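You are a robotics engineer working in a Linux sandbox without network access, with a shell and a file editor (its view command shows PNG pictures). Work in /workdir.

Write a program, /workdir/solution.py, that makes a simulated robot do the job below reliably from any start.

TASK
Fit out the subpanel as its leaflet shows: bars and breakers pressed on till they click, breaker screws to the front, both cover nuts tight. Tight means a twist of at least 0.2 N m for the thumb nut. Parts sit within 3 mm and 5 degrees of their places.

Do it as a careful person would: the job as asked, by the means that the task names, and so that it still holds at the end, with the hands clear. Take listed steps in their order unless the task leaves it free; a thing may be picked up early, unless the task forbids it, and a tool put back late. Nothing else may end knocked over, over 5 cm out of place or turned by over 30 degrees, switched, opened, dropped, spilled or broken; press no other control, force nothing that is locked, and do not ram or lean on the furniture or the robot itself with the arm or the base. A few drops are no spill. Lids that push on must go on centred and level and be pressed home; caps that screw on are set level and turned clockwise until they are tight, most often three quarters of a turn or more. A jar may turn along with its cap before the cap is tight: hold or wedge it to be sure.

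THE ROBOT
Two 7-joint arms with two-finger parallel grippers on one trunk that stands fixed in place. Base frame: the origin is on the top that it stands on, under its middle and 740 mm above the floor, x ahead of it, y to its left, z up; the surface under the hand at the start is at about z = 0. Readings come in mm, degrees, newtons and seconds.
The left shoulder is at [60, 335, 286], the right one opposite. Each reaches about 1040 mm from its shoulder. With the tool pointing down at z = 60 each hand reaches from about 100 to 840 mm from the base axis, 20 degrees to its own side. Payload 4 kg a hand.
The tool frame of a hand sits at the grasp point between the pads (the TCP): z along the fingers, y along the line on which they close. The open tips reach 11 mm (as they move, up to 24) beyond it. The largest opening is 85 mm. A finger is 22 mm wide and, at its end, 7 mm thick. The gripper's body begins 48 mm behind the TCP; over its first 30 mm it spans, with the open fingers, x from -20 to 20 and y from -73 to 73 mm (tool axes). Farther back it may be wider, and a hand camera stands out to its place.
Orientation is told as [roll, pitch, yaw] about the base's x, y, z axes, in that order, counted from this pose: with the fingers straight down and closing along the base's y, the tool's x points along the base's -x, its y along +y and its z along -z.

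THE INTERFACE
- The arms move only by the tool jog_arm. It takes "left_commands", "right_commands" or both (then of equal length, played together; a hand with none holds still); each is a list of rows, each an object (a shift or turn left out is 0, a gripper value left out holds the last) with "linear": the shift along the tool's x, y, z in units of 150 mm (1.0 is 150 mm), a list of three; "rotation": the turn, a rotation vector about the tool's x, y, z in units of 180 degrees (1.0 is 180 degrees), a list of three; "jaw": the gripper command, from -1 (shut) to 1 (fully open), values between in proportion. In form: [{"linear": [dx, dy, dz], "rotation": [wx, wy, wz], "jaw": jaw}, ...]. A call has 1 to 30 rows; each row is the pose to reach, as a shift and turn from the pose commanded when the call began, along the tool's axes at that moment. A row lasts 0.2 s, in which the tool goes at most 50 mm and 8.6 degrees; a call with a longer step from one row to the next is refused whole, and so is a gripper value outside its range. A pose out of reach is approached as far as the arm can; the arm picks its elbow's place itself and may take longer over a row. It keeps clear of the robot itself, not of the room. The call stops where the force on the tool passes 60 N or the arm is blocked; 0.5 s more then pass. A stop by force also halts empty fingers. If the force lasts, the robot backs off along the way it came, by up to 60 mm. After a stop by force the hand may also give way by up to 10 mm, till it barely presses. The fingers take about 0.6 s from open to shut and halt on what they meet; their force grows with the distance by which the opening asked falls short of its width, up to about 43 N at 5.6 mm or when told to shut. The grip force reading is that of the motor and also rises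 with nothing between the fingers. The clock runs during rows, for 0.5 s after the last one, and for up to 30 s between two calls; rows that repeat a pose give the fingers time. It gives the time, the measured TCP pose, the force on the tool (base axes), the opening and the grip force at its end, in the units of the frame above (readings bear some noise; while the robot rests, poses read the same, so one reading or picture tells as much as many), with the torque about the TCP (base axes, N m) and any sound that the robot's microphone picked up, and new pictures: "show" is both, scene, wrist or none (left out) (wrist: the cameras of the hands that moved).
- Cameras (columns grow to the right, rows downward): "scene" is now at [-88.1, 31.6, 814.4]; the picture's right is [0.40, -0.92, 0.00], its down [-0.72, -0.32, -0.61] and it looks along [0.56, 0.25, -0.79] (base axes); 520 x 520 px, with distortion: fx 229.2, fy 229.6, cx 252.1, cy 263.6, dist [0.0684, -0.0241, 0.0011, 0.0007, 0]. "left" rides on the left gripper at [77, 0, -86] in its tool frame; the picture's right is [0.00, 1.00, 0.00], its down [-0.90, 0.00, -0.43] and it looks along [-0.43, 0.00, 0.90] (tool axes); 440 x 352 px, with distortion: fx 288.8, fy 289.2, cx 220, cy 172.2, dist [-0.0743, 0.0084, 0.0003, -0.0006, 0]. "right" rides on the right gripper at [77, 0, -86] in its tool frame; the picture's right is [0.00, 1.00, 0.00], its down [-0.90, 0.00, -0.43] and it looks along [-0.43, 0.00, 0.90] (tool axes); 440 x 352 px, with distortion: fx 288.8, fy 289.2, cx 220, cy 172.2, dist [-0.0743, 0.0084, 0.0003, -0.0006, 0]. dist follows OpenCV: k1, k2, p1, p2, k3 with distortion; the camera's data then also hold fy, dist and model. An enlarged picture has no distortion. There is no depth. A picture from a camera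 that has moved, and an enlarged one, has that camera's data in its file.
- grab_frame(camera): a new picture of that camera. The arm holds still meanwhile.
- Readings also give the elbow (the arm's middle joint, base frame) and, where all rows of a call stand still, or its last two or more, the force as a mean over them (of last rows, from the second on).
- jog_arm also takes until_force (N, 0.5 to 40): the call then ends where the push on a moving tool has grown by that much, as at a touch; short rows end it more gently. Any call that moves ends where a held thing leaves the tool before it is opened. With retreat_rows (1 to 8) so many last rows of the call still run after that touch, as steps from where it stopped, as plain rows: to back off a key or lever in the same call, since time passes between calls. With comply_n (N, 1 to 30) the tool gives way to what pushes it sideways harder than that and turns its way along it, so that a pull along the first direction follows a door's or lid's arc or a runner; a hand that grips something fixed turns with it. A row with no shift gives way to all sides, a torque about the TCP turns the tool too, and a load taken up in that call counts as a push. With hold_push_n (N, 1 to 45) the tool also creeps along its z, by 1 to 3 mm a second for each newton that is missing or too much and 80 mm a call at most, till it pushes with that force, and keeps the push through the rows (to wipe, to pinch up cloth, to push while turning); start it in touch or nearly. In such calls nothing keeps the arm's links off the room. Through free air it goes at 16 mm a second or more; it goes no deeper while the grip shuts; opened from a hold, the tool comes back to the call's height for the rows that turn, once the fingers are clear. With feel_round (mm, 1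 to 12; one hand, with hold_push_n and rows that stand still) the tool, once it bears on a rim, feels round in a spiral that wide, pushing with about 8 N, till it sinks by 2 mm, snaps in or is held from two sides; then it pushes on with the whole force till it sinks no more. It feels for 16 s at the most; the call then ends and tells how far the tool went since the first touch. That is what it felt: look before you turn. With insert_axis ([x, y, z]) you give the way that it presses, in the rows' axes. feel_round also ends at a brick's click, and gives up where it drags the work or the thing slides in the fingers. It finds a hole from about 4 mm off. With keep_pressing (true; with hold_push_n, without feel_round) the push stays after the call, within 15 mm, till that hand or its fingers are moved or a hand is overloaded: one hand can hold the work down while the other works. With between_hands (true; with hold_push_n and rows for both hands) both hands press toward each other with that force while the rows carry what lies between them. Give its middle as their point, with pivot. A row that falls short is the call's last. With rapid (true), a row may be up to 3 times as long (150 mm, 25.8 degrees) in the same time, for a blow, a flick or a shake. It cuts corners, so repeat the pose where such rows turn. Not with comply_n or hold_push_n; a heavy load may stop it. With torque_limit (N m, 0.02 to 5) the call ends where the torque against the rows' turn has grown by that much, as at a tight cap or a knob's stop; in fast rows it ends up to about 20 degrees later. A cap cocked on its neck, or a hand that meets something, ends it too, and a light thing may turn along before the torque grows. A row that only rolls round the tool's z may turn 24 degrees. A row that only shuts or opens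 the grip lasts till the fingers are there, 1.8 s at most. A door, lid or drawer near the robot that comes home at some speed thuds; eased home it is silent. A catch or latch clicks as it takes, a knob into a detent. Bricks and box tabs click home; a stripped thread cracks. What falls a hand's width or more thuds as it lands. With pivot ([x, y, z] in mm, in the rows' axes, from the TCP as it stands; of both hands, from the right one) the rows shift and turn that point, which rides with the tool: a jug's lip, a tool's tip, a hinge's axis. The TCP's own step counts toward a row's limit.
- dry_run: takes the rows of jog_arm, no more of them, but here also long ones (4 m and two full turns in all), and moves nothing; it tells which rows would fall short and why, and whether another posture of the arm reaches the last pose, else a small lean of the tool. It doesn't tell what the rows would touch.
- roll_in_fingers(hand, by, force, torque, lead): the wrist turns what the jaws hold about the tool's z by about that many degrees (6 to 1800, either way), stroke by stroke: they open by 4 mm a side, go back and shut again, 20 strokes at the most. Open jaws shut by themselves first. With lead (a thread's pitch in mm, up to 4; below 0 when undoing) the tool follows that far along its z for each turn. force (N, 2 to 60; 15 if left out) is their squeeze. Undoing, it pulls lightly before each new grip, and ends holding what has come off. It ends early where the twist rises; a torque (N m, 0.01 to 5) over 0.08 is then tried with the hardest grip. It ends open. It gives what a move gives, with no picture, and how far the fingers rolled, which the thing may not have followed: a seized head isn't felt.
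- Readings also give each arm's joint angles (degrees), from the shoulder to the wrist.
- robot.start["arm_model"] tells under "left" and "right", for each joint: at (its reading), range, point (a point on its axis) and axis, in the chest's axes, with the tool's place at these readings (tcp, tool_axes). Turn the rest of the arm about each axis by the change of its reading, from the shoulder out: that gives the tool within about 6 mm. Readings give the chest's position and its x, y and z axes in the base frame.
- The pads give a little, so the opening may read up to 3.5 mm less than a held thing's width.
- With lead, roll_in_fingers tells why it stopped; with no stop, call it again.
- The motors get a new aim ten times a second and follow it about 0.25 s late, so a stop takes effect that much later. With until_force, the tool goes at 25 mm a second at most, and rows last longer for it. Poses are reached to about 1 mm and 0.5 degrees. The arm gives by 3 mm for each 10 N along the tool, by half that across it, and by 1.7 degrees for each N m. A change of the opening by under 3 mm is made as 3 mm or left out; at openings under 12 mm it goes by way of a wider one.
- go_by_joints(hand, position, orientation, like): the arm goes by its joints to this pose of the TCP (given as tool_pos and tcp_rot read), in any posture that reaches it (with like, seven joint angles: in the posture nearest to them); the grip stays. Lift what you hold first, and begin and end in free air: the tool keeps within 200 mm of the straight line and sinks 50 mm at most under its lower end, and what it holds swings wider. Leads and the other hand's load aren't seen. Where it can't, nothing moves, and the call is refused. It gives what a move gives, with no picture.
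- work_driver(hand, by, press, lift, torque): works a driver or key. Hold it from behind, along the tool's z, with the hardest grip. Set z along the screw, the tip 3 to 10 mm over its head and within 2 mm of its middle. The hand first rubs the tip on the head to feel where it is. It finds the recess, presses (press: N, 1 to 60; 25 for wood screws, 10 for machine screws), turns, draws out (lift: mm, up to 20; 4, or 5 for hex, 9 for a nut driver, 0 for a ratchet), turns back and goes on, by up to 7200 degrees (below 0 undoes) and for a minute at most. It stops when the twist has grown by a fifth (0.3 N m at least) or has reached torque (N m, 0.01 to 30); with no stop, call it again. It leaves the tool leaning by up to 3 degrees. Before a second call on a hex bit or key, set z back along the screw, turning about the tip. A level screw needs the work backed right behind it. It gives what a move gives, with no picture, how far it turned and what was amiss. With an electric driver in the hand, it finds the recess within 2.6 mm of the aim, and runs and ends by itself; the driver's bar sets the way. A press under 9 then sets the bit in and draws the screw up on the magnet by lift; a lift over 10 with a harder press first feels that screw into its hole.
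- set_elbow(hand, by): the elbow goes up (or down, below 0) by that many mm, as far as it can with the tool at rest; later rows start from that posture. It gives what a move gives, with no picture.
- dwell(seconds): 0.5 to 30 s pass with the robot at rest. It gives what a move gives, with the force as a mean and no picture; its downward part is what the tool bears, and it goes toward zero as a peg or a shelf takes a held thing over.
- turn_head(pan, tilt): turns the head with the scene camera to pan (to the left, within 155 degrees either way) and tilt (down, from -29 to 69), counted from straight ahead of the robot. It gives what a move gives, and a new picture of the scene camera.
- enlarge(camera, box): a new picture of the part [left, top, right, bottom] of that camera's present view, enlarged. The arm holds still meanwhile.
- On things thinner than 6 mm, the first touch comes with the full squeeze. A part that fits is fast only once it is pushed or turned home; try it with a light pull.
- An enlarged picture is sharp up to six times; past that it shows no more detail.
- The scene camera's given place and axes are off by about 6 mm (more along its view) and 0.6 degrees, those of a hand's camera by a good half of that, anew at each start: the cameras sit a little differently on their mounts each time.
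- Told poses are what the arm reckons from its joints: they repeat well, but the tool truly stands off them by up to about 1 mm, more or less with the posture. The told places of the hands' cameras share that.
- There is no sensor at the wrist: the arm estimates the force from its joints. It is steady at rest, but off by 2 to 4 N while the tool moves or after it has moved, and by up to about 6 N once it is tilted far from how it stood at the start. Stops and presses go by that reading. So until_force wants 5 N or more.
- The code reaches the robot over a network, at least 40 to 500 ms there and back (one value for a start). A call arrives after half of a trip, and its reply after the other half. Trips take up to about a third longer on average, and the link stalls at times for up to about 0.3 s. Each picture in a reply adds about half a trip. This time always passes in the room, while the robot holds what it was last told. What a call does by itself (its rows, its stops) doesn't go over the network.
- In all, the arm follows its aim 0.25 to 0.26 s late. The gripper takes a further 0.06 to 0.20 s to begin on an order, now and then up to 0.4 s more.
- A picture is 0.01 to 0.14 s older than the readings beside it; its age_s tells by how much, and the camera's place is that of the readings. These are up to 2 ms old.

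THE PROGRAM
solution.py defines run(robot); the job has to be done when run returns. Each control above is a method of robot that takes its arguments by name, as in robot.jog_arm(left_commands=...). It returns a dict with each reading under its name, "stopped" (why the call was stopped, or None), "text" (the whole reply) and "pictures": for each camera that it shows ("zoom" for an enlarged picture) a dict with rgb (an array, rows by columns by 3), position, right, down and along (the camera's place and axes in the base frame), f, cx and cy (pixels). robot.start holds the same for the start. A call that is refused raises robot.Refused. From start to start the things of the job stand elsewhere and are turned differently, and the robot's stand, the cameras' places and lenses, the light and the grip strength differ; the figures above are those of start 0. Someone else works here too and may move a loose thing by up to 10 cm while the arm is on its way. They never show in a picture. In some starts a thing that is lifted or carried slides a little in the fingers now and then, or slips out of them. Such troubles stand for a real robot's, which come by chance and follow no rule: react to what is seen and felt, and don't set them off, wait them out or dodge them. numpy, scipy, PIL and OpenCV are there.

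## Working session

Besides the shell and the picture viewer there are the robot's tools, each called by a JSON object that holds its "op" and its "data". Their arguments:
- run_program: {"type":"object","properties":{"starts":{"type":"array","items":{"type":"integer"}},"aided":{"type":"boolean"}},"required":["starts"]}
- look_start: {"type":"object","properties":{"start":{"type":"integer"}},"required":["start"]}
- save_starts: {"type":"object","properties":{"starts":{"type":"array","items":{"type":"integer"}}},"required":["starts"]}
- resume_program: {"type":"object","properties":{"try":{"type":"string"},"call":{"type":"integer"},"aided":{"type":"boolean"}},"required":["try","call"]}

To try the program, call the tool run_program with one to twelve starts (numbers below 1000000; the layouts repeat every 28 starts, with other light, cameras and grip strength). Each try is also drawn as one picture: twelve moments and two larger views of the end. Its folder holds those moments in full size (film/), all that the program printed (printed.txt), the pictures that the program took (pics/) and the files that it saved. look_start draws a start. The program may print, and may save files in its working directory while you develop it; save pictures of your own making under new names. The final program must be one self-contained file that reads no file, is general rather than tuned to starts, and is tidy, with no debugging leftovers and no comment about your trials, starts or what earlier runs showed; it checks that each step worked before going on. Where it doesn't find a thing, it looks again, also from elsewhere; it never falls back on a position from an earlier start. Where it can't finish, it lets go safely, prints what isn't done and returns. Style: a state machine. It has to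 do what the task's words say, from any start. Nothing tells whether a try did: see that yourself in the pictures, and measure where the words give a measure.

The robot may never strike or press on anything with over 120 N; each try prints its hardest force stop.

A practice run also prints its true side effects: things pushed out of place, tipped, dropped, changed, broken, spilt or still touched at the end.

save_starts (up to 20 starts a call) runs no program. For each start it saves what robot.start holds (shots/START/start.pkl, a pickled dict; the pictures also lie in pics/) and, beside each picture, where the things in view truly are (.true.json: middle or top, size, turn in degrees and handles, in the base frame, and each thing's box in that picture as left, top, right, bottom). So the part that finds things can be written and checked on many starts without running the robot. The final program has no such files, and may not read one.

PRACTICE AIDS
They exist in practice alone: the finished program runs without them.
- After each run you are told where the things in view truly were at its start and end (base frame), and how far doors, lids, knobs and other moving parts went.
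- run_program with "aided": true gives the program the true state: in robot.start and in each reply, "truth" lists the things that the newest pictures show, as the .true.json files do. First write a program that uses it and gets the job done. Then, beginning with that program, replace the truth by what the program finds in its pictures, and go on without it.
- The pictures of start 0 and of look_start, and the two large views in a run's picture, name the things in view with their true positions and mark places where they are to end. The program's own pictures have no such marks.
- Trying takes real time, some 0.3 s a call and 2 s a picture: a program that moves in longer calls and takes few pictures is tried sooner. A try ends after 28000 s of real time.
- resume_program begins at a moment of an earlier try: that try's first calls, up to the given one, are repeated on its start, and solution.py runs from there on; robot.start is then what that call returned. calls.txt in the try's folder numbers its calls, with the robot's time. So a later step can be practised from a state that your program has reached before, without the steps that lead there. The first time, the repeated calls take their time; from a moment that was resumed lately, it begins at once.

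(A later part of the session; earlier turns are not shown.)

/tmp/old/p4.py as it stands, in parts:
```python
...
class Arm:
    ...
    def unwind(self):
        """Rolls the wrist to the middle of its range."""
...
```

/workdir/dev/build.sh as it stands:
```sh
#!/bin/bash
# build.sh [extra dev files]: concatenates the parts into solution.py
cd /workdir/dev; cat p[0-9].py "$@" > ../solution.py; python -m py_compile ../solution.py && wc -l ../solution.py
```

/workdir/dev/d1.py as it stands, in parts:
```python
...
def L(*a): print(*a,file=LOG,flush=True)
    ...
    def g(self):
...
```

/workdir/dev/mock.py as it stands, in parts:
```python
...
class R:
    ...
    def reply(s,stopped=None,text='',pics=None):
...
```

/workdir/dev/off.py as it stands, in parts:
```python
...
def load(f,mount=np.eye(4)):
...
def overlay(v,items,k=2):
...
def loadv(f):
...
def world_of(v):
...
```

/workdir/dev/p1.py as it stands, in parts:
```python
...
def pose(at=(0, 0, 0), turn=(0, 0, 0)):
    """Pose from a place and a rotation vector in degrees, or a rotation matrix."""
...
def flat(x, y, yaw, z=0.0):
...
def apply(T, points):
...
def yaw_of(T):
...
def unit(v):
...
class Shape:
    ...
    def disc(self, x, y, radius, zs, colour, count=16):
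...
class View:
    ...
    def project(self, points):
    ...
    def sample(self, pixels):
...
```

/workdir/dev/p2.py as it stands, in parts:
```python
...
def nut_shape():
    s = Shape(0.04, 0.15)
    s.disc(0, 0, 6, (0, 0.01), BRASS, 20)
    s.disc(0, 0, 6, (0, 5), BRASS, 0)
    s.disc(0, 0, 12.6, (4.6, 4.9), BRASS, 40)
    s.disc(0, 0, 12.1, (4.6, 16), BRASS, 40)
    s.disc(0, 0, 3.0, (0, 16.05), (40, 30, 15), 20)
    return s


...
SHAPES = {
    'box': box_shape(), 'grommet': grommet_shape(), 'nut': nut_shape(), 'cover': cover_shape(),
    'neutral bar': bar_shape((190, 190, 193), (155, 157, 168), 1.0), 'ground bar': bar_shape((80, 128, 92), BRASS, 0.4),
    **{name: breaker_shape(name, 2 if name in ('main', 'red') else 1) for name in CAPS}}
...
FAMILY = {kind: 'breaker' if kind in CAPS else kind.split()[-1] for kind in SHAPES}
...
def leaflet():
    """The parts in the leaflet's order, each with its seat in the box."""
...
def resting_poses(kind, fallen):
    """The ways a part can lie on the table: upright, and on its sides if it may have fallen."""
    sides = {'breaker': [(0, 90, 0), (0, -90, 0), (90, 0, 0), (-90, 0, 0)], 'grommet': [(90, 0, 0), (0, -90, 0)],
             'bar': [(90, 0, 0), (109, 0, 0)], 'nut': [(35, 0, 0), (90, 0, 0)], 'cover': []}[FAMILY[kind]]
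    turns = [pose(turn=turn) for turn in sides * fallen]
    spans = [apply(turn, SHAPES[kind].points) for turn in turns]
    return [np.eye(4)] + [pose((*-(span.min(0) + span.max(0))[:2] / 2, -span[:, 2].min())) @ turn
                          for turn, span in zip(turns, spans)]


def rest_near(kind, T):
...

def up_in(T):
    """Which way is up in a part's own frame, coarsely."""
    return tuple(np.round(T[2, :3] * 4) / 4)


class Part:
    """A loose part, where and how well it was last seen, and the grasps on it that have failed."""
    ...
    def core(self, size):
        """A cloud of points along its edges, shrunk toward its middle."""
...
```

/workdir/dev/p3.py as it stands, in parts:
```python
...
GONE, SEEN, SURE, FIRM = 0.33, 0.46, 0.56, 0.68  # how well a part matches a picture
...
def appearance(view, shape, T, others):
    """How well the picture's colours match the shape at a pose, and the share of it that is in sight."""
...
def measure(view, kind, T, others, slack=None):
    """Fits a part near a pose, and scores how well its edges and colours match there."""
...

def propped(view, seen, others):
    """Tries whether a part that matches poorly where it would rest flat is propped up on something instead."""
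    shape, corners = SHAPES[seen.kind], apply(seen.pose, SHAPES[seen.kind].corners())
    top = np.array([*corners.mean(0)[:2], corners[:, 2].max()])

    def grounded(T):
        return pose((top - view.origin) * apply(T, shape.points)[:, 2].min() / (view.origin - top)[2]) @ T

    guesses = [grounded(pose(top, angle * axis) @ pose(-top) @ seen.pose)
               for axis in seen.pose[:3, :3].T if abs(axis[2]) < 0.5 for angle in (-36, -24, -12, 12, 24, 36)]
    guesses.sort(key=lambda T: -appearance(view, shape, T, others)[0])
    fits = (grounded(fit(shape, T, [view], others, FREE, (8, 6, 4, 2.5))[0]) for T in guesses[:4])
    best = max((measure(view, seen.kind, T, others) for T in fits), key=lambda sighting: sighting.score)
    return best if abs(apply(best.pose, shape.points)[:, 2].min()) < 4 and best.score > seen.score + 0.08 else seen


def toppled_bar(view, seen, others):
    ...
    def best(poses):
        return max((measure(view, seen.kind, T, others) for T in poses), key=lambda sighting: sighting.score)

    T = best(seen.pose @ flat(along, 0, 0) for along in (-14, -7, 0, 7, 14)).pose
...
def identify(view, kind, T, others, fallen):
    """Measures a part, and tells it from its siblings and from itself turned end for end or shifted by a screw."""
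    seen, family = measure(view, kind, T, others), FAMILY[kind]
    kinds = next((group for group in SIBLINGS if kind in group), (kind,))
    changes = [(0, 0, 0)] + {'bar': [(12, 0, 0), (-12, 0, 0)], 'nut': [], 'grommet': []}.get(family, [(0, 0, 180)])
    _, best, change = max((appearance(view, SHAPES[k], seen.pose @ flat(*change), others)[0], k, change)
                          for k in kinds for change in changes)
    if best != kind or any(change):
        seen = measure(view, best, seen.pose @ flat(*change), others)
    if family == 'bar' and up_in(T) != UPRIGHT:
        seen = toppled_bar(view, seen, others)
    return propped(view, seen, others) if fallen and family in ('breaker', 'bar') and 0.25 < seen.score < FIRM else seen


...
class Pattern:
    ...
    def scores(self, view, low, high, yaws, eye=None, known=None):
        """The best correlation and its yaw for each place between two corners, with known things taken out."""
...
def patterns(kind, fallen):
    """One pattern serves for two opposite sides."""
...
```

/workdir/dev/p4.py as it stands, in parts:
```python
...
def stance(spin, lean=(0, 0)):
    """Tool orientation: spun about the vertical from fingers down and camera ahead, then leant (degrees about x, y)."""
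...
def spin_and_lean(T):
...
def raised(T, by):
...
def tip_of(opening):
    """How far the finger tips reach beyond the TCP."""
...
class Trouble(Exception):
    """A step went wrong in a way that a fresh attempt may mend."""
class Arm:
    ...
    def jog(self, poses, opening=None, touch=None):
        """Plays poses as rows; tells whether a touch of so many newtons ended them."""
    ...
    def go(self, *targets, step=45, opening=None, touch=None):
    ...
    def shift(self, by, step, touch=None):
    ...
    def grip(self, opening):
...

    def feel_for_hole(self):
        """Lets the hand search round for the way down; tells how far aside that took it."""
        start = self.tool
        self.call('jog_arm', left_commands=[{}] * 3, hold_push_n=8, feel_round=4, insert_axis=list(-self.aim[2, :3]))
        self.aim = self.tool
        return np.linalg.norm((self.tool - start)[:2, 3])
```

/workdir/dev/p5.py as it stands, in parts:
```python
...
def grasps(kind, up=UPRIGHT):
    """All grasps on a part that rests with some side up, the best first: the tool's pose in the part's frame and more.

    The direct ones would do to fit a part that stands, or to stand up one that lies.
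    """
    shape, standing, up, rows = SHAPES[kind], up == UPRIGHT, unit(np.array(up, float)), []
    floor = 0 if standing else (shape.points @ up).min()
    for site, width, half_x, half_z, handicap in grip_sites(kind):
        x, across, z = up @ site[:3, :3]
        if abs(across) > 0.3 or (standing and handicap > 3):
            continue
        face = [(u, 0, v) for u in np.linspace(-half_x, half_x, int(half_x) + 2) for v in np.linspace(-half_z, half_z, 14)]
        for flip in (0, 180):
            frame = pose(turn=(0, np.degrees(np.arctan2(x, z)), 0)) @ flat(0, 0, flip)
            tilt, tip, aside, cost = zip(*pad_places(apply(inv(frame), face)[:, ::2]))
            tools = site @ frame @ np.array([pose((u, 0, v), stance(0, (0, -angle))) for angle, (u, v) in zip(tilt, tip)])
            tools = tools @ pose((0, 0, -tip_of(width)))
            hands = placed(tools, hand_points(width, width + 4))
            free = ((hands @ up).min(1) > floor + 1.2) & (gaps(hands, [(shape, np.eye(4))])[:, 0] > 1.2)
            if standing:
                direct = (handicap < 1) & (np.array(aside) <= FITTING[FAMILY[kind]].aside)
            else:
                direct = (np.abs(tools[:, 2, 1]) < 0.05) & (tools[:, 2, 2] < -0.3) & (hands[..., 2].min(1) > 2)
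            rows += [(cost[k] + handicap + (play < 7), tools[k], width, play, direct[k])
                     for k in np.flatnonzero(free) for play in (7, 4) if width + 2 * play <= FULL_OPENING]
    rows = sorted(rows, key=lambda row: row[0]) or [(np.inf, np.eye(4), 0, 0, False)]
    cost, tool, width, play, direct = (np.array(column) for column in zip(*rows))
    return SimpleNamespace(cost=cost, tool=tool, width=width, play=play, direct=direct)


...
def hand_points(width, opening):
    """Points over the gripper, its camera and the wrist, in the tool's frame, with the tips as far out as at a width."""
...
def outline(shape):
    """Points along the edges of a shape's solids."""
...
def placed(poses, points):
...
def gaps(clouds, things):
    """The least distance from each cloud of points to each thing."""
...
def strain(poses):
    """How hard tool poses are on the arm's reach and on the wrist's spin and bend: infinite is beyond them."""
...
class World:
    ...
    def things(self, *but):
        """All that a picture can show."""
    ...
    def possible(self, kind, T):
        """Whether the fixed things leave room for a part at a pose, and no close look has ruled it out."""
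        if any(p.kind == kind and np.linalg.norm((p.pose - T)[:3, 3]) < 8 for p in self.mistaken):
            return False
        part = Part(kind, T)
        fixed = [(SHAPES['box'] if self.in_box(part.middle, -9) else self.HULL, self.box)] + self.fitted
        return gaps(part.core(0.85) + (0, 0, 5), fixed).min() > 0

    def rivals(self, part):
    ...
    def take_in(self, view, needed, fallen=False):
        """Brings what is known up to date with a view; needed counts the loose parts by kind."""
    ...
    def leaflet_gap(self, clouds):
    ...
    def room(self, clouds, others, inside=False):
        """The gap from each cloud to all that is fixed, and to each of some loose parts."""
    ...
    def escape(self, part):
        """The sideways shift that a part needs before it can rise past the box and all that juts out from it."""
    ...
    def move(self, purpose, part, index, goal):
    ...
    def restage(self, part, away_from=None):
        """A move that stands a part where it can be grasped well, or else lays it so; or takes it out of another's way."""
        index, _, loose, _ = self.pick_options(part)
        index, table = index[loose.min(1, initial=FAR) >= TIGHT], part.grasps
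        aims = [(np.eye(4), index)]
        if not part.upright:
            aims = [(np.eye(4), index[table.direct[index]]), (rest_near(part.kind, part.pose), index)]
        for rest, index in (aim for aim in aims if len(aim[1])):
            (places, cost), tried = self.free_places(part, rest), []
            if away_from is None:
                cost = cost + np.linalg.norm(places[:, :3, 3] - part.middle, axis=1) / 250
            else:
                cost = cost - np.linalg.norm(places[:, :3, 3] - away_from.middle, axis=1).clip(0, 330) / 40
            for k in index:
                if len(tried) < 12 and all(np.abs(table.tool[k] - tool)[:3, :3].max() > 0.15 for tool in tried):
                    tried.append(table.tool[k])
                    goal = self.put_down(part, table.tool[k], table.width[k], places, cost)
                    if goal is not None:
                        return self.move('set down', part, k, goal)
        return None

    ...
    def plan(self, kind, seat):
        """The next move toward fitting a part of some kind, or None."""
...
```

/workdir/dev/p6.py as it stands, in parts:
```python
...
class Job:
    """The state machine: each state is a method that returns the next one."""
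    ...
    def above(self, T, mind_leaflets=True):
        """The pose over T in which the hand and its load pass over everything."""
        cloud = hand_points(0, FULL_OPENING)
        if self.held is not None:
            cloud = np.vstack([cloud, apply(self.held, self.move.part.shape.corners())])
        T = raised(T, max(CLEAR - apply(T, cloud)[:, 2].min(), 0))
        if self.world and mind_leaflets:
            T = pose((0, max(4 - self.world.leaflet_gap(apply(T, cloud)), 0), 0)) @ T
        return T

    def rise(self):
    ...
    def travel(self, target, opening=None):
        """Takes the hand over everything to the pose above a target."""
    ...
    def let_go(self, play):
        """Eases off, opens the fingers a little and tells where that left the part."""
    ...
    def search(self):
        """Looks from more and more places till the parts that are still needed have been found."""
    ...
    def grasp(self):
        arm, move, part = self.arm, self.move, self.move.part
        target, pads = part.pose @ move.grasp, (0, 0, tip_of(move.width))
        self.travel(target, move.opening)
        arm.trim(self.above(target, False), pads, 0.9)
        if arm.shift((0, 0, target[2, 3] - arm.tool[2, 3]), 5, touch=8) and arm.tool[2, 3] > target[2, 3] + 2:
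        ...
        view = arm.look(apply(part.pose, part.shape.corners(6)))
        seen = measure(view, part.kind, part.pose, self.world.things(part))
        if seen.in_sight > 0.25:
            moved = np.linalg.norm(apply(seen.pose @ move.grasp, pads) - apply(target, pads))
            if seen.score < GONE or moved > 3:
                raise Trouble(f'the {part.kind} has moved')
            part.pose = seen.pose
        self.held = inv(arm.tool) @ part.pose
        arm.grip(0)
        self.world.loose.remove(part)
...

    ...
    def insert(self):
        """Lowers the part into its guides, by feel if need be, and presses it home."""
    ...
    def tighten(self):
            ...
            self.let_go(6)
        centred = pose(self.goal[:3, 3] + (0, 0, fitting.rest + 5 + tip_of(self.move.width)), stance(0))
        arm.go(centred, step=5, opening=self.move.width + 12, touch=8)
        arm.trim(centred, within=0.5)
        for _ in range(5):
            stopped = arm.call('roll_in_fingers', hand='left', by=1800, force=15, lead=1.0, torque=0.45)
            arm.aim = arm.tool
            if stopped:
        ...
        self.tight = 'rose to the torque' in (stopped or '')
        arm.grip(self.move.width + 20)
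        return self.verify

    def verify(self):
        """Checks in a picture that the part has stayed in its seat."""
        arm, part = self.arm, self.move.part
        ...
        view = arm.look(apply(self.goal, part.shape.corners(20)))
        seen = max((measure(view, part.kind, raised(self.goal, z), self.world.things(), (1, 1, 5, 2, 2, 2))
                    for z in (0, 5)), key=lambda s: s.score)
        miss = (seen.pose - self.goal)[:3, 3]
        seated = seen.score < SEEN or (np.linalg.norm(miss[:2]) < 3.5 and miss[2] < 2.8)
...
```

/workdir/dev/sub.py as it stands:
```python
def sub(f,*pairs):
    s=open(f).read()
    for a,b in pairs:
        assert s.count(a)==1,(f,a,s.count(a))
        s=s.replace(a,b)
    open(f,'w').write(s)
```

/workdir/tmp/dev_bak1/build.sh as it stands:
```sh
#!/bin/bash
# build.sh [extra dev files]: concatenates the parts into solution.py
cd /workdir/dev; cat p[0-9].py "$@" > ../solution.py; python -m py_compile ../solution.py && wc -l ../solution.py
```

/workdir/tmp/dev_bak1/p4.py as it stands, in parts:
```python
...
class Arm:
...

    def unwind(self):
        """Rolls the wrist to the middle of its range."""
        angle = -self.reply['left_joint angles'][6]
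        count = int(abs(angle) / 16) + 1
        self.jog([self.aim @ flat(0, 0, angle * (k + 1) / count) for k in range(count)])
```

View /workdir/tmp/o.png

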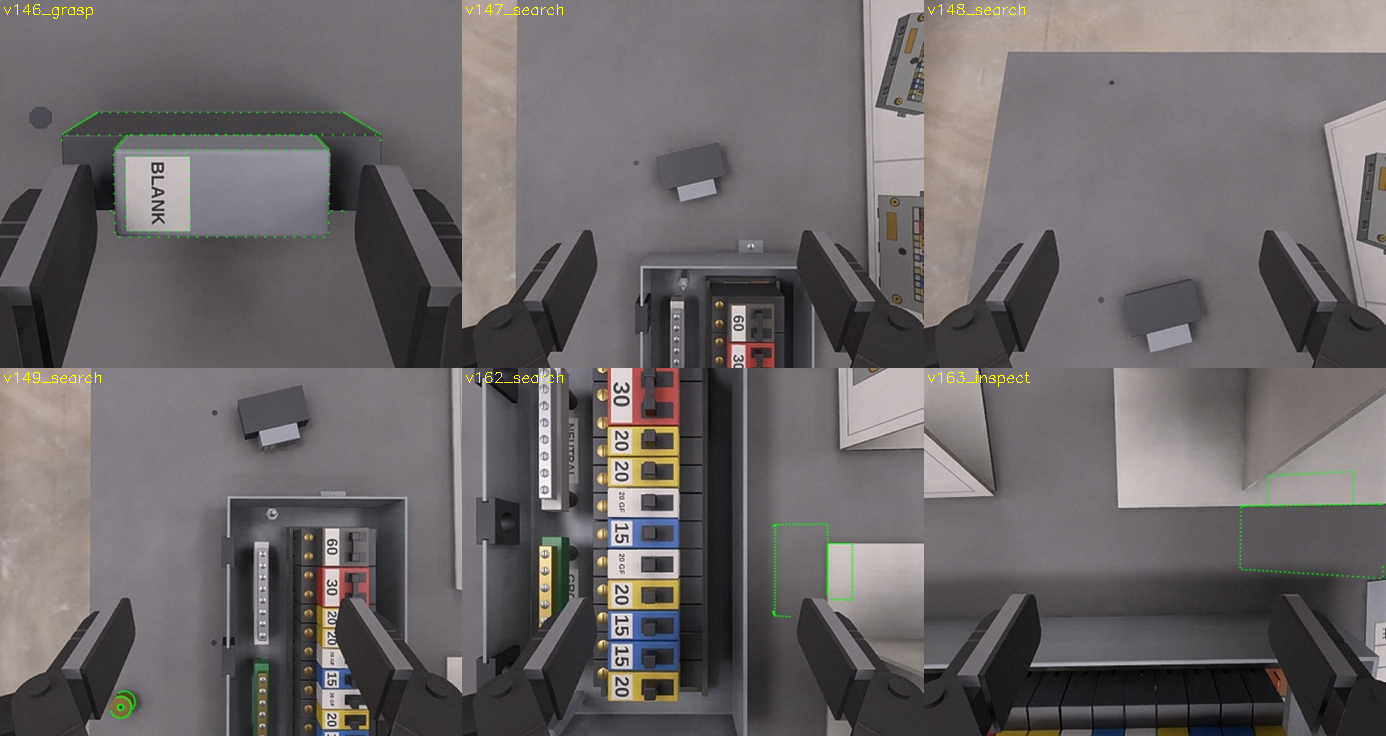

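```bash
cd /workdir/dev; cat > t29.py <<'EOF'
from off import *
for n in (147,148,149):
    v=loadv(f'../runs/029_start2/v{n}'); w=world_of(v); print(n,v.grey,[(p.kind,p.pose[:2,3].round()) for p in w.loose])
    known=w.things()
    for pat in patterns('blank',True):
        places,score,yaws=pat.scores(v,(780,200),(900,330),pat.yaws); b=np.unravel_index(score.argmax(),score.shape)
        print('  up',up_in(pat.rest),'level',pat.level,'coarse',score[b].round(2),places[b],yaws[b].round(),[ (round(float(s),2),T[:2,3].round().tolist()) for s,T in pat.search(v,3,known,[],lambda g:w.possible('blank',g[1]))])
        if up_in(pat.rest)[0]==1:
            T=flat(*places[b],yaws[b])@pat.rest; s=identify(v,'blank',T,known,True); print('     identify',s.kind,round(s.score,2),s.pose[:3,3],appearance(v,SHAPES[s.kind],s.pose,known))
            P=v.project(apply(s.pose,[(9.1*np.sign(s.pose[2,0]),0,20),(9.1*np.sign(s.pose[2,0]),0,50),(0,70,0)])); print('     colours',v.sample(P)/v.grey*120)
EOF
python t29.py
```

```text
147 [125. 120. 124.] [('cover', array([251., 255.])), ('nut', array([394., 325.])), ('nut', array([483., 425.]))]
  up (np.float64(0.0), np.float64(0.0), np.float64(1.0)) level 58.0 coarse 0.72 [793.5 246.5] 197.0 [(0.67, [793.0, 246.0])]
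  up (np.float64(1.0), np.float64(0.0), np.float64(0.0)) level 18.200000000000728 coarse 0.76 [812.15 250.77] 17.0 [(0.78, [841.0, 256.0]), (0.61, [985.0, 88.0])]
     identify white 0.72 [840.68 256.09   9.15] (0.7731436178638984, 1.0)
     colours [[ 82.23  83.88  86.98]
 [150.81 154.81 160.17]
 [121.31 119.62 121.27]]
  up (np.float64(0.0), np.float64(1.0), np.float64(0.0)) level 74.90000000000146 coarse 0.58 [810. 257.] 289.0 [(0.74, [663.0, 250.0]), (0.66, [661.0, 285.0]), (0.53, [648.0, 141.0])]
148 [128. 123. 128.] [('cover', array([251., 255.])), ('nut', array([394., 325.])), ('nut', array([483., 425.]))]
  up (np.float64(0.0), np.float64(0.0), np.float64(1.0)) level 58.0 coarse 0.7 [801.  249.5] 197.0 [(0.72, [801.0, 248.0]), (0.61, [942.0, 60.0]), (0.5, [867.0, 44.0])]
  up (np.float64(1.0), np.float64(0.0), np.float64(0.0)) level 18.200000000000728 coarse 0.79 [812.15 250.77] 17.0 [(0.84, [840.0, 256.0]), (0.62, [998.0, 89.0]), (0.62, [956.0, 88.0])]
     identify white 0.77 [840.24 256.39   9.11] (0.8319932352803718, 1.0)
     colours [[ 75.94  77.32  80.62]
 [143.65 147.82 151.88]
 [112.49 113.92 112.86]]
  up (np.float64(0.0), np.float64(1.0), np.float64(0.0)) level 74.90000000000146 coarse 0.59 [823.5 255.5] 289.0 [(0.71, [851.0, 266.0]), (0.67, [838.0, 289.0])]
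149 [127. 122. 127.] [('cover', array([251., 255.])), ('nut', array([394., 325.])), ('nut', array([483., 425.]))]
  up (np.float64(0.0), np.float64(0.0), np.float64(1.0)) level 58.0 coarse 0.59 [780. 251.] 21.0 []
  up (np.float64(1.0), np.float64(0.0), np.float64(0.0)) level 18.200000000000728 coarse 0.67 [813.84 247.38] 8.0 []
     identify blank 0.86 [840.85 255.54   9.12] (0.8657734709605894, 1.0)
     colours [[ 77.93  78.91  82.29]
 [152.24 156.97 160.63]
 [121.44 122.36 120.39]]
  up (np.float64(0.0), np.float64(1.0), np.float64(0.0)) level 74.90000000000146 coarse 0.56 [786.  261.5] 289.0 [(0.7, [666.0, 286.0]), (0.54, [624.0, 287.0])]
```

```bash
cd /workdir/dev; cat > t29.py <<'EOF'
from off import *
import off
_id=identify
def idf(view,kind,T,others,fallen):
    s=_id(view,kind,T,others,fallen); print('     id',kind,T[:3,3].round(),round(yaw_of(T)),np.round(T[2,:3],1),'->',s.kind,round(s.score,2),round(s.in_sight,2),s.pose[:3,3].round(),np.round(s.pose[2,:3],1)); return s
off.identify=idf
for n in (147,148,149):
    v=loadv(f'../runs/029_start2/v{n}'); w=world_of(v); print(n)
    w.take_in(v,Counter(blank=1,cover=1,nut=2),True); print([(p.kind,p.pose[:3,3].round(),p.score) for p in w.loose])
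EOF
python t29.py; grep "take_in v14[789]" ../runs/029_start2/log.txt
```

```text
147
     id blank [841. 256.   9.] 12 [1. 0. 0.] -> white 0.72 1.0 [841. 256.   9.] [ 1.  0. -0.]
     id blank [663. 250.  37.] -89 [0. 1. 0.] -> yellow 0.54 0.38 [625. 250.  37.] [ 0. -1. -0.]
     id blank [793. 246.   0.] -168 [0. 0. 1.] -> blank 0.56 1.0 [793. 245.  -0.] [-0. -0.  1.]
     id blank [661. 285.  37.] -89 [0. 1. 0.] -> blank 0.56 0.88 [705. 279.  51.] [ 0.  -0.9 -0.4]
     id blank [985.  88.   9.] 93 [1. 0. 0.] -> white 0.37 0.97 [980.  89.   9.] [-1. -0. -0.]
     id blank [648. 141.  37.] -89 [0. 1. 0.] -> blank 0.72 0.45 [638. 141.  28.] [-0.  -0.8  0.5]
[('cover', array([251., 255.,   0.]), 0.9292982190766504), ('nut', array([394., 325.,  -0.]), 0.8393980968879745), ('nut', array([483., 425.,  -0.]), 0.8282887283561666)]
148
     id blank [840. 256.   9.] 12 [1. 0. 0.] -> white 0.77 1.0 [840. 256.   9.] [ 1. -0. -0.]
     id blank [998.  89.   9.] 93 [1. 0. 0.] -> white 0.37 1.0 [1001.   90.    9.] [ 1. -0.  0.]
     id blank [956.  88.   9.] 93 [1. 0. 0.] -> white 0.36 1.0 [959.  89.   9.] [-1.  0.  0.]
     id blank [942.  60.   0.] -102 [0. 0. 1.] -> blank 0.22 1.0 [942.  58.   0.] [ 0. -0.  1.]
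     id blank [867.  44.   0.] -24 [0. 0. 1.] -> white 0.38 0.33 [840.  46.   8.] [-0.6 -0.1  0.8]
[('cover', array([251., 255.,   0.]), 0.9292982190766504), ('nut', array([394., 325.,  -0.]), 0.8393980968879745), ('nut', array([483., 425.,  -0.]), 0.8282887283561666)]
149
     id nut [483. 425.  -0.] 4 [ 0. -0.  1.] -> nut 0.8 0.92 [483. 425.  -0.] [ 0. -0.  1.]
     id blank [666. 286.  37.] 97 [0. 1. 0.] -> blank 0.5 1.0 [670. 291.  37.] [-0. -1.  0.]
     id blank [624. 287.  37.] 92 [0. 1. 0.] -> blank 0.46 0.98 [623. 288.  37.] [-0. -1.  0.]
[('cover', array([251., 255.,   0.]), 0.9292982190766504), ('nut', array([394., 325.,  -0.]), 0.8393980968879745), ('nut', array([483., 425.,  -0.]), 0.7980999540107533)]
     take_in v147_search 6.4s fallen=True new [] gone [] missing {'blank': 1}
     take_in v148_search 2.9s fallen=True new [] gone [] missing {'blank': 1}
     take_in v149_search 3.6s fallen=True new [] gone [] missing {'blank': 1}
```

```bash
cd /workdir/dev; cat > /tmp/e1.py <<'EOF'
import sys; sys.path.insert(0,'/workdir/dev')
from sub import sub
sub('p2.py',
("    s.disc(0, 0, 3.0, (0, 16.05), (40, 30, 15), 20)\n",
 "    s.disc(0, 0, 3.0, (0, 16.05), (40, 30, 15), 20)\n    s.disc(0, 0, 3.0, (-0.05, -0.04), (40, 30, 15), 20)\n"),
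("'nut': [(35, 0, 0), (90, 0, 0)], 'cover': []}", "'nut': [(0, -35, 0), (0, -90, 0), (0, 180, 0)], 'cover': []}"),
('''def up_in(T):''','''def next_rest(kind, up):
    """How a part is to be put down next: upright, or on its rim if it is a nut that lies on its head."""
    return resting_poses(kind, True)[2 if kind == 'nut' and up[2] < -0.5 else 0]


def up_in(T):'''))
sub('p3.py',
('''    if best != kind or any(change):
        seen = measure(view, best, seen.pose @ flat(*change), others)
''','''    if best != kind or any(change):
        seen = best_of(seen, measure(view, best, seen.pose @ flat(*change), others))
    if fallen and kind == 'nut':
        seen = best_of(seen, measure(view, kind, seen.pose @ pose((0, 0, 18), (180, 0, 0)), others))
'''),
('''def propped(view''','''def best_of(*sightings):
    return max(sightings, key=lambda sighting: sighting.score)


def propped(view'''),
("    best = max((measure(view, seen.kind, T, others) for T in fits), key=lambda sighting: sighting.score)\n",
 "    best = best_of(*(measure(view, seen.kind, T, others) for T in fits))\n"),
("        return max((measure(view, seen.kind, T, others) for T in poses), key=lambda sighting: sighting.score)\n",
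 "        return best_of(*(measure(view, seen.kind, T, others) for T in poses))\n"))
sub('p4.py',
('''    def feel_for_hole(self):''','''    def unwind(self):
        """Rolls the hand back to the middle of its last joint's range."""
        angle = self.reply['left_joint angles'][6]
        self.jog([self.aim @ flat(0, 0, turn) for turn in np.linspace(0, -angle, int(abs(angle) / 8) + 2)])

    def feel_for_hole(self):'''))
sub('p5.py',
("    The direct ones would do to fit a part that stands, or to stand up one that lies.\n",
 "    The direct ones would do to fit a part that stands, or to bring one that lies to its next rest.\n"),
('''                direct = (np.abs(tools[:, 2, 1]) < 0.05) & (tools[:, 2, 2] < -0.3) & (hands[..., 2].min(1) > 2)
''','''                rest = next_rest(kind, up)
                _, slant, down, _ = (rest @ tools)[:, 2].T
                direct = (np.abs(slant) < 0.05) & (down < -0.3) & (apply(rest, hands)[..., 2].min(1) > 2)
'''),
("            aims = [(np.eye(4), index[table.direct[index]]), (rest_near(part.kind, part.pose), index)]\n",
 "            aims = [(next_rest(part.kind, up_in(part.pose)), index[table.direct[index]]), (rest_near(part.kind, part.pose), index)]\n"),
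('''        return gaps(part.core(0.85) + (0, 0, 5), fixed).min() > 0
''','''        return gaps(part.core(0.85) + (0, 0, 5), fixed).min() > 0 and self.leaflet_gap(part.core(0.85))[0] > -6
'''))
sub('p6.py',
('''        if self.held is not None:
            self.let_go(6)
        centred = pose(self.goal[:3, 3] + (0, 0, fitting.rest + 5 + tip_of(self.move.width)), stance(0))
''','''        centred = pose(self.goal[:3, 3] + (0, 0, fitting.rest + 5 + tip_of(self.move.width)), stance(0))
        if self.held is None:
            self.travel(centred, self.move.width + 12)
        else:
            self.let_go(6)
'''),
('''        arm.grip(self.move.width + 20)
        return self.verify
''','''        arm.grip(self.move.width + 20)
        self.rise()
        arm.unwind()
        return self.verify
'''),
('''        seen = max((measure(view, part.kind, raised(self.goal, z), self.world.things(), (1, 1, 5, 2, 2, 2))
                    for z in (0, 5)), key=lambda s: s.score)
''','''        seen = best_of(*(measure(view, part.kind, raised(self.goal, z), self.world.things(), (1, 1, 5, 2, 2, 2)) for z in (0, 5)))
'''))
EOF
python /tmp/e1.py; python t29.py | grep -v "  id"; cat > t30.py <<'EOF'
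from off import *
import re
# flipped against upright hypothesis on all nut views
for f in ['029_start18/v172','029_start18/v173','029_start18/v174','029_start19/v146','029_start19/v147','029_start19/v148']:
    v=loadv('../runs/'+f); w=world_of(v); T=flat(512.6,388.3,0) if '18/' in f else flat(488.4,431.3,0)
    o=[t for t in w.things() if t[0] is not SHAPES['nut']]
    a=measure(v,'nut',T,o); b=measure(v,'nut',a.pose@pose((0,0,18),(180,0,0)),o); print(f,round(a.score,2),round(b.score,2),b.pose[:3,3],np.round(b.pose[2,:3],2))
r=[]
for f in sorted(glob.glob('../runs/02[58]_start*/v*_[is][nue]*.pkl')):
    d=pickle.load(open(f,'rb'))
    if not d['world'] or ('inspect' in f and d['move']['part'][0]!='nut'): continue
    v=loadv(f); w=world_of(v)
    for p in w.loose:
        if p.kind=='nut' and appearance(v,p.shape,p.pose,w.things(p))[1]>0.55:
            a=measure(v,'nut',p.pose,w.things(p)); b=measure(v,'nut',a.pose@pose((0,0,18),(180,0,0)),w.things(p)); r.append((round(a.score-b.score,2),round(a.score,2),round(a.in_sight,2),f[10:-4]))
r.sort(); print(len(r)); print(r[:12]); print([x for x in r if 'inspect' in x[3]][:6])
EOF
python t30.py
```

```text
147
[('cover', array([251., 255.,   0.]), 0.9292982190766504), ('nut', array([394., 325.,  -0.]), 0.8393980968879745), ('nut', array([483., 425.,  -0.]), 0.8282887283561666), ('blank', array([841., 256.,   9.]), 0.7452751324033345)]
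148
[('cover', array([251., 255.,   0.]), 0.9292982190766504), ('nut', array([394., 325.,  -0.]), 0.8393980968879745), ('nut', array([483., 425.,  -0.]), 0.8282887283561666), ('blank', array([840., 256.,   9.]), 0.7784015870086387)]
149
[('cover', array([251., 255.,   0.]), 0.9292982190766504), ('nut', array([394., 325.,  -0.]), 0.8393980968879745), ('nut', array([483., 425.,  -0.]), 0.7981020340085871)]
029_start18/v172 0.83 0.87 [512.2  388.1   16.02] [-0.  0. -1.]
029_start18/v173 0.62 0.79 [512.54 388.12  16.04] [-0.  0. -1.]
029_start18/v174 0.55 0.82 [512.22 388.07  16.01] [ 0. -0. -1.]
029_start19/v146 0.83 0.88 [488.28 430.57  16.04] [-0. -0. -1.]
029_start19/v147 0.64 0.83 [488.5  431.38  16.01] [ 0. -0. -1.]
029_start19/v148 0.52 0.77 [488.53 431.69  16.06] [-0. -0. -1.]
51
[(-0.11, 0.87, 1.0, '5_start9/v105_inspect'), (-0.11, 0.88, 1.0, '8_start3/v011_search'), (-0.07, 0.91, 1.0, '8_start11/v106_inspect'), (-0.03, 0.85, 1.0, '8_start3/v011_search'), (-0.03, 0.86, 1.0, '8_start11/v039_search'), (-0.02, 0.92, 0.96, '5_start9/v103_inspect'), (0.0, 0.0, 1.0, '5_start9/v105_inspect'), (0.0, 0.0, 1.0, '8_start14/v109_inspect'), (0.0, 0.82, 1.0, '8_start3/v103_inspect'), (0.01, 0.84, 1.0, '8_start12/v011_search'), (0.01, 0.85, 1.0, '8_start17/v027_search'), (0.02, 0.83, 0.58, '8_start17/v027_search')]
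[(-0.11, 0.87, 1.0, '5_start9/v105_inspect'), (-0.07, 0.91, 1.0, '8_start11/v106_inspect'), (-0.02, 0.92, 0.96, '5_start9/v103_inspect'), (0.0, 0.0, 1.0, '5_start9/v105_inspect'), (0.0, 0.0, 1.0, '8_start14/v109_inspect'), (0.0, 0.82, 1.0, '8_start3/v103_inspect')]
```

```bash
cd /workdir/dev; cat > t30.py <<'EOF'
from off import *
r=[]; ims=[]
for f in sorted(glob.glob('../runs/02[589]_start*/v*_[gis][rnue][asr]*.pkl')):
    d=pickle.load(open(f,'rb'))
    if not d['world'] or (('inspect' in f or 'grasp' in f) and d['move']['part'][0]!='nut'): continue
    if '029' in f and d['nsteps']<3: continue
    v=loadv(f); w=world_of(v)
    for p in w.loose:
        if p.kind=='nut' and appearance(v,p.shape,p.pose,w.things(p))[1]>0.55:
            a=measure(v,'nut',p.pose,w.things(p)); b=measure(v,'nut',a.pose@pose((0,0,18),(180,0,0)),w.things(p))
            ray=unit(v.origin-p.middle)
            if a.score>.3:
                r.append((round(a.score-b.score,2),round(a.score,2),round(np.degrees(np.arccos(ray[2]))),round(v.focal/np.linalg.norm(v.origin-p.middle),1),f[10:-4]))
                if a.score-b.score<-.06:
                    c=v.project(p.middle); k=150*np.linalg.norm(v.origin-p.middle)/v.focal/18
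                    for s in (a,b): ims.append(cv2.getRectSubPix(overlay(v,[(p.shape,s.pose)],k),(300,300),tuple(float(x) for x in c*k)))
r.sort(); print(len(r)); print(r[:10]); print([x for x in r if 'grasp' in x[4]][:5])
cv2.imwrite('../tmp/o.png',np.hstack(ims[:6]))
EOF
python t30.py | sed 's/np\.float64//g'
```

```text
135
[(-0.11, 0.87, 6, (1.7), '5_start9/v105_inspect'), (-0.11, 0.88, 8, (1.0), '8_start3/v011_search'), (-0.07, 0.91, 6, (1.7), '8_start11/v106_inspect'), (-0.05, 0.85, 11, (1.1), '9_start2/v173_search'), (-0.04, 0.85, 11, (1.1), '9_start2/v011_search'), (-0.04, 0.88, 10, (1.0), '9_start2/v178_search'), (-0.03, 0.75, 25, (0.7), '9_start2/v169_search'), (-0.03, 0.85, 9, (1.0), '8_start3/v011_search'), (-0.03, 0.85, 15, (0.8), '9_start2/v023_search'), (-0.03, 0.86, 11, (0.8), '8_start11/v039_search')]
[(0.14, 0.87, 36, (7.3), '5_start8/v106_grasp'), (0.17, 0.87, 37, (7.2), '8_start15/v109_grasp'), (0.18, 0.89, 36, (7.2), '8_start3/v104_grasp'), (0.18, 0.91, 35, (7.3), '8_start12/v113_grasp'), (0.19, 0.9, 36, (7.2), '5_start8/v101_grasp')]
```

View /workdir/tmp/o.png

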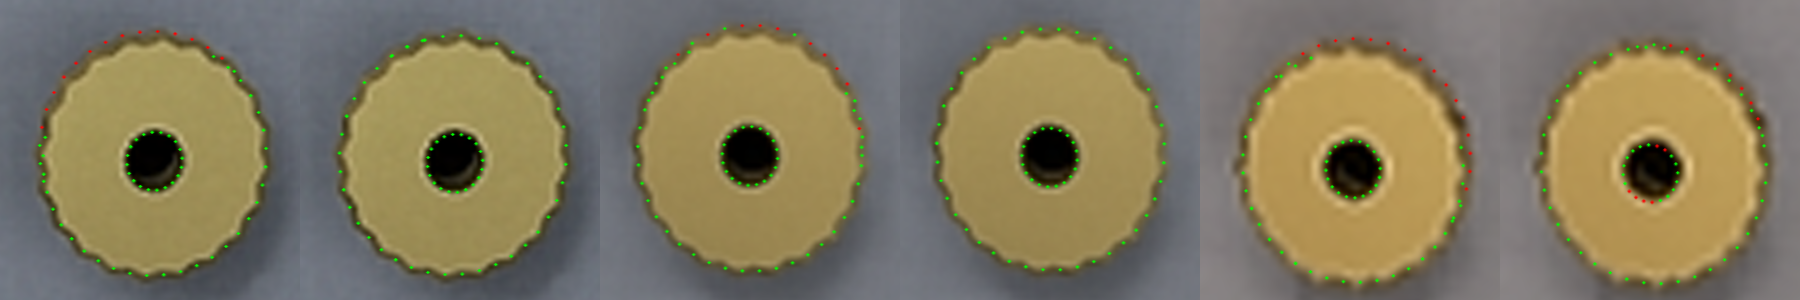

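```bash
cd /workdir/dev; cat > /tmp/e1.py <<'EOF'
import sys; sys.path.insert(0,'/workdir/dev')
from sub import sub
sub('p3.py',
('''    if fallen and kind == 'nut':
        seen = best_of(seen, measure(view, kind, seen.pose @ pose((0, 0, 18), (180, 0, 0)), others))
''',''))
sub('p6.py',
('''        seen = measure(view, part.kind, part.pose, self.world.things(part))
        if seen.in_sight > 0.25:
''','''        seen = measure(view, part.kind, part.pose, self.world.things(part))
        if part.kind == 'nut':
            flipped = measure(view, 'nut', seen.pose @ pose((0, 0, 18), (180, 0, 0)), self.world.things(part))
            if flipped.score > max(seen.score + 0.12, SURE):
                part.pose = flipped.pose
                raise Trouble('the nut lies the other way up')
        if seen.in_sight > 0.25:
'''))
EOF
python /tmp/e1.py; cat > t31.py <<'EOF'
from off import *
v=loadv('../runs/029_start19/v147'); rng=np.random.default_rng(0); seat=leaflet()[-2][1]
for trial in range(40):
    w=world_of(v); w.loose=[p for p in w.loose if p.kind!='nut']
    while 1:
        xy=rng.uniform((330,300),(800,465)); r=rng.choice([1,2,3,3]); T=flat(*xy,0 if r==3 else rng.uniform(-180,180))@resting_poses('nut',True)[r]
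        if gaps(placed(raised(T,.5),outline(SHAPES['nut'])),[(w.HULL,w.box)]).min()>1: break
    p=Part('nut',T); w.loose.append(p); out=[]; t=time.time()
    for k in range(8):
        m=w.plan('nut',seat)
        if m is None: out.append('NONE'); break
        a=spin_and_lean(p.pose@m.grasp); b=spin_and_lean(m.goal@m.grasp)
        out.append(f"{m.purpose[:3]} up{m.goal[2,2]:.1f} s{a[0]:.0f}/{b[0]:.0f} l{np.hypot(*a[1]):.0f}/{np.hypot(*b[1]):.0f}")
        if m.purpose=='fit': break
        p.pose=m.goal
    if trial<14 or out[-1][:3]!='fit' or len(out)>3: print(xy.round(),f'up{T[2,2]:.1f}',' > '.join(out),f'{time.time()-t:.1f}s')
EOF
python t31.py
```

```text
[629. 345.] up0.0 set up-0.0 s-84/0 l0/0 > set up1.0 s90/-90 l25/65 > fit up1.0 s60/-0 l0/0 2.7s
[712. 451.] up0.8 set up1.0 s38/0 l1/34 > fit up1.0 s0/0 l0/0 0.7s
[673. 390.] up-1.0 set up-1.0 s0/-90 l0/0 > set up0.0 s-90/135 l65/25 > set up1.0 s-45/-90 l25/65 > fit up1.0 s0/0 l0/0 2.9s
[733. 306.] up-1.0 set up-1.0 s30/-60 l10/10 > set up0.0 s-90/135 l65/25 > set up1.0 s-45/-90 l25/65 > fit up1.0 s0/0 l0/0 2.6s
[413. 442.] up-1.0 set up-1.0 s30/-15 l0/0 > set up0.0 s-45/90 l65/25 > set up1.0 s-90/-90 l25/65 > fit up1.0 s0/0 l0/0 2.1s
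[584. 349.] up0.0 set up-0.0 s-80/0 l0/0 > set up1.0 s90/-90 l25/65 > fit up1.0 s60/-0 l0/0 1.9s
[388. 411.] up0.0 set up-0.0 s53/-90 l0/0 > set up1.0 s90/-90 l25/65 > fit up1.0 s0/0 l0/0 1.3s
[619. 363.] up0.0 set up0.0 s-7/0 l15/15 > set up1.0 s0/-90 l25/65 > fit up1.0 s0/0 l0/0 1.7s
[652. 407.] up-1.0 set up-1.0 s0/-45 l0/0 > set up0.0 s-45/90 l65/25 > set up1.0 s-90/-90 l25/65 > fit up1.0 s0/0 l0/0 2.4s
[654. 364.] up-1.0 set up-1.0 s60/15 l0/0 > set up0.0 s-45/90 l65/25 > set up1.0 s-90/-90 l25/65 > fit up1.0 s0/0 l0/0 2.5s
[669. 387.] up0.8 set up1.0 s-68/0 l1/34 > fit up1.0 s0/0 l0/0 0.6s
[558. 447.] up0.8 set up1.0 s-51/0 l1/34 > fit up1.0 s0/0 l0/0 0.7s
[599. 353.] up-1.0 set up-1.0 s90/0 l0/0 > set up0.0 s-90/135 l65/25 > set up1.0 s-45/-90 l25/65 > fit up1.0 s0/0 l0/0 2.7s
[609. 356.] up-1.0 set up-1.0 s90/0 l0/0 > set up0.0 s-90/135 l65/25 > set up1.0 s-45/-90 l25/65 > fit up1.0 s0/0 l0/0 2.5s
[742. 310.] up-1.0 set up-1.0 s30/-60 l0/0 > set up0.0 s-90/135 l65/25 > set up1.0 s-45/-90 l25/65 > fit up1.0 s0/0 l0/0 2.4s
[488. 325.] up-1.0 set up-1.0 s-90/135 l10/10 > set up0.0 s45/-90 l25/65 > set up1.0 s-90/-90 l25/65 > fit up1.0 s-30/0 l0/0 2.5s
[520. 333.] up-1.0 set up-1.0 s-90/135 l0/0 > set up0.0 s45/-90 l25/65 > set up1.0 s-90/-90 l25/65 > fit up1.0 s-30/0 l0/0 2.5s
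[525. 421.] up-1.0 set up-1.0 s0/-45 l0/0 > set up0.0 s-45/90 l65/25 > set up1.0 s-90/-90 l25/65 > fit up1.0 s0/0 l0/0 2.6s
[736. 462.] up-1.0 set up-1.0 s0/-45 l0/0 > set up0.0 s-45/90 l65/25 > set up1.0 s-90/-90 l25/65 > fit up1.0 s0/0 l0/0 2.4s
[400. 460.] up-1.0 set up-1.0 s30/-15 l0/0 > set up0.0 s-45/90 l65/25 > set up1.0 s-90/-90 l25/65 > fit up1.0 s0/0 l0/0 2.0s
[674. 401.] up-1.0 set up-1.0 s0/-45 l0/0 > set up0.0 s-45/90 l65/25 > set up1.0 s-90/-90 l25/65 > fit up1.0 s0/0 l0/0 2.4s
[389. 348.] up-1.0 set up-1.0 s-60/-105 l0/0 > set up-0.0 s-45/-90 l65/25 > set up1.0 s90/-90 l25/65 > fit up1.0 s0/0 l0/0 2.2s
```

```bash
cd /workdir/dev; cat > d4.py <<'EOF'


# ================================================================ development: forced drops of nuts and far breakers
_rng=np.random.default_rng(int(_time.time()*1000)%100000); _dropped=Counter(); _carry=Job.carry
def carry(self):
    m,arm=self.move,self.arm; fam=FAMILY[m.part.kind]; key=len(self.steps) if fam=='nut' else 'far'
    if _dropped[key]<(2 if key=='far' else 1) and m.part.upright and (fam=='nut' or (fam=='breaker' and m.part.pose[0,3]>950)):
        _dropped[key]+=1; DEV.state='carry'; arm.shift((0,0,2),2)
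        if self.world.escape(m.part).any(): arm.shift(self.world.escape(m.part),2)
        arm.shift((0,0,_rng.uniform(30,45)),15)
        axis=m.part.pose[:3,1] if fam=='breaker' else arm.aim[:3,1]; c=arm.aim[:3,3]
        for a in (_rng.permutation([-1,1])*_rng.uniform(*{'breaker':(17,22),'nut':(10,40)}[fam])).tolist()+[0]:
            T=pose(c,a*axis)@pose(-c)@arm.aim
            if self.world.room(placed(T,hand_points(m.width,m.width+12)),[p for p in self.world.loose])[0][0]>5 and np.isfinite(strain(T)): arm.go(T,step=10); break
        arm.grip(m.width+12); arm.grip(m.width+12)
        L(f'FORCED DROP {m.part.kind} tilt {a:.0f}'); print(f'[drop {m.part.kind} tilt {a:.0f} call {DEV.calls} view {DEV.n}]',end=' ')
        raise Trouble('forced')
    return _carry(self)
carry.__name__='carry'; Job.carry=carry
EOF
./build.sh d1.py; (timeout 500 python -u mock.py 0 5 0.1 0.05 2>&1 | tail -5); grep -c . /tmp/mock5/log.txt; grep "^[a-z_]* \[" /tmp/mock5/log.txt | tail -2; ./build.sh d1.py d4.py
```

```text
1846 ../solution.py
  mock drop blue [0. 0. 1.]
[step 15 call 392 view 83] Trouble in carry: the held thing left the tool
The subpanel is fitted out.
robot time 1142 real 141 cpu 211 views 118 calls 571
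1053
choose [ #21] t=1138 effort=0
finish [ #21] t=1138 effort=1
1865 ../solution.py
```

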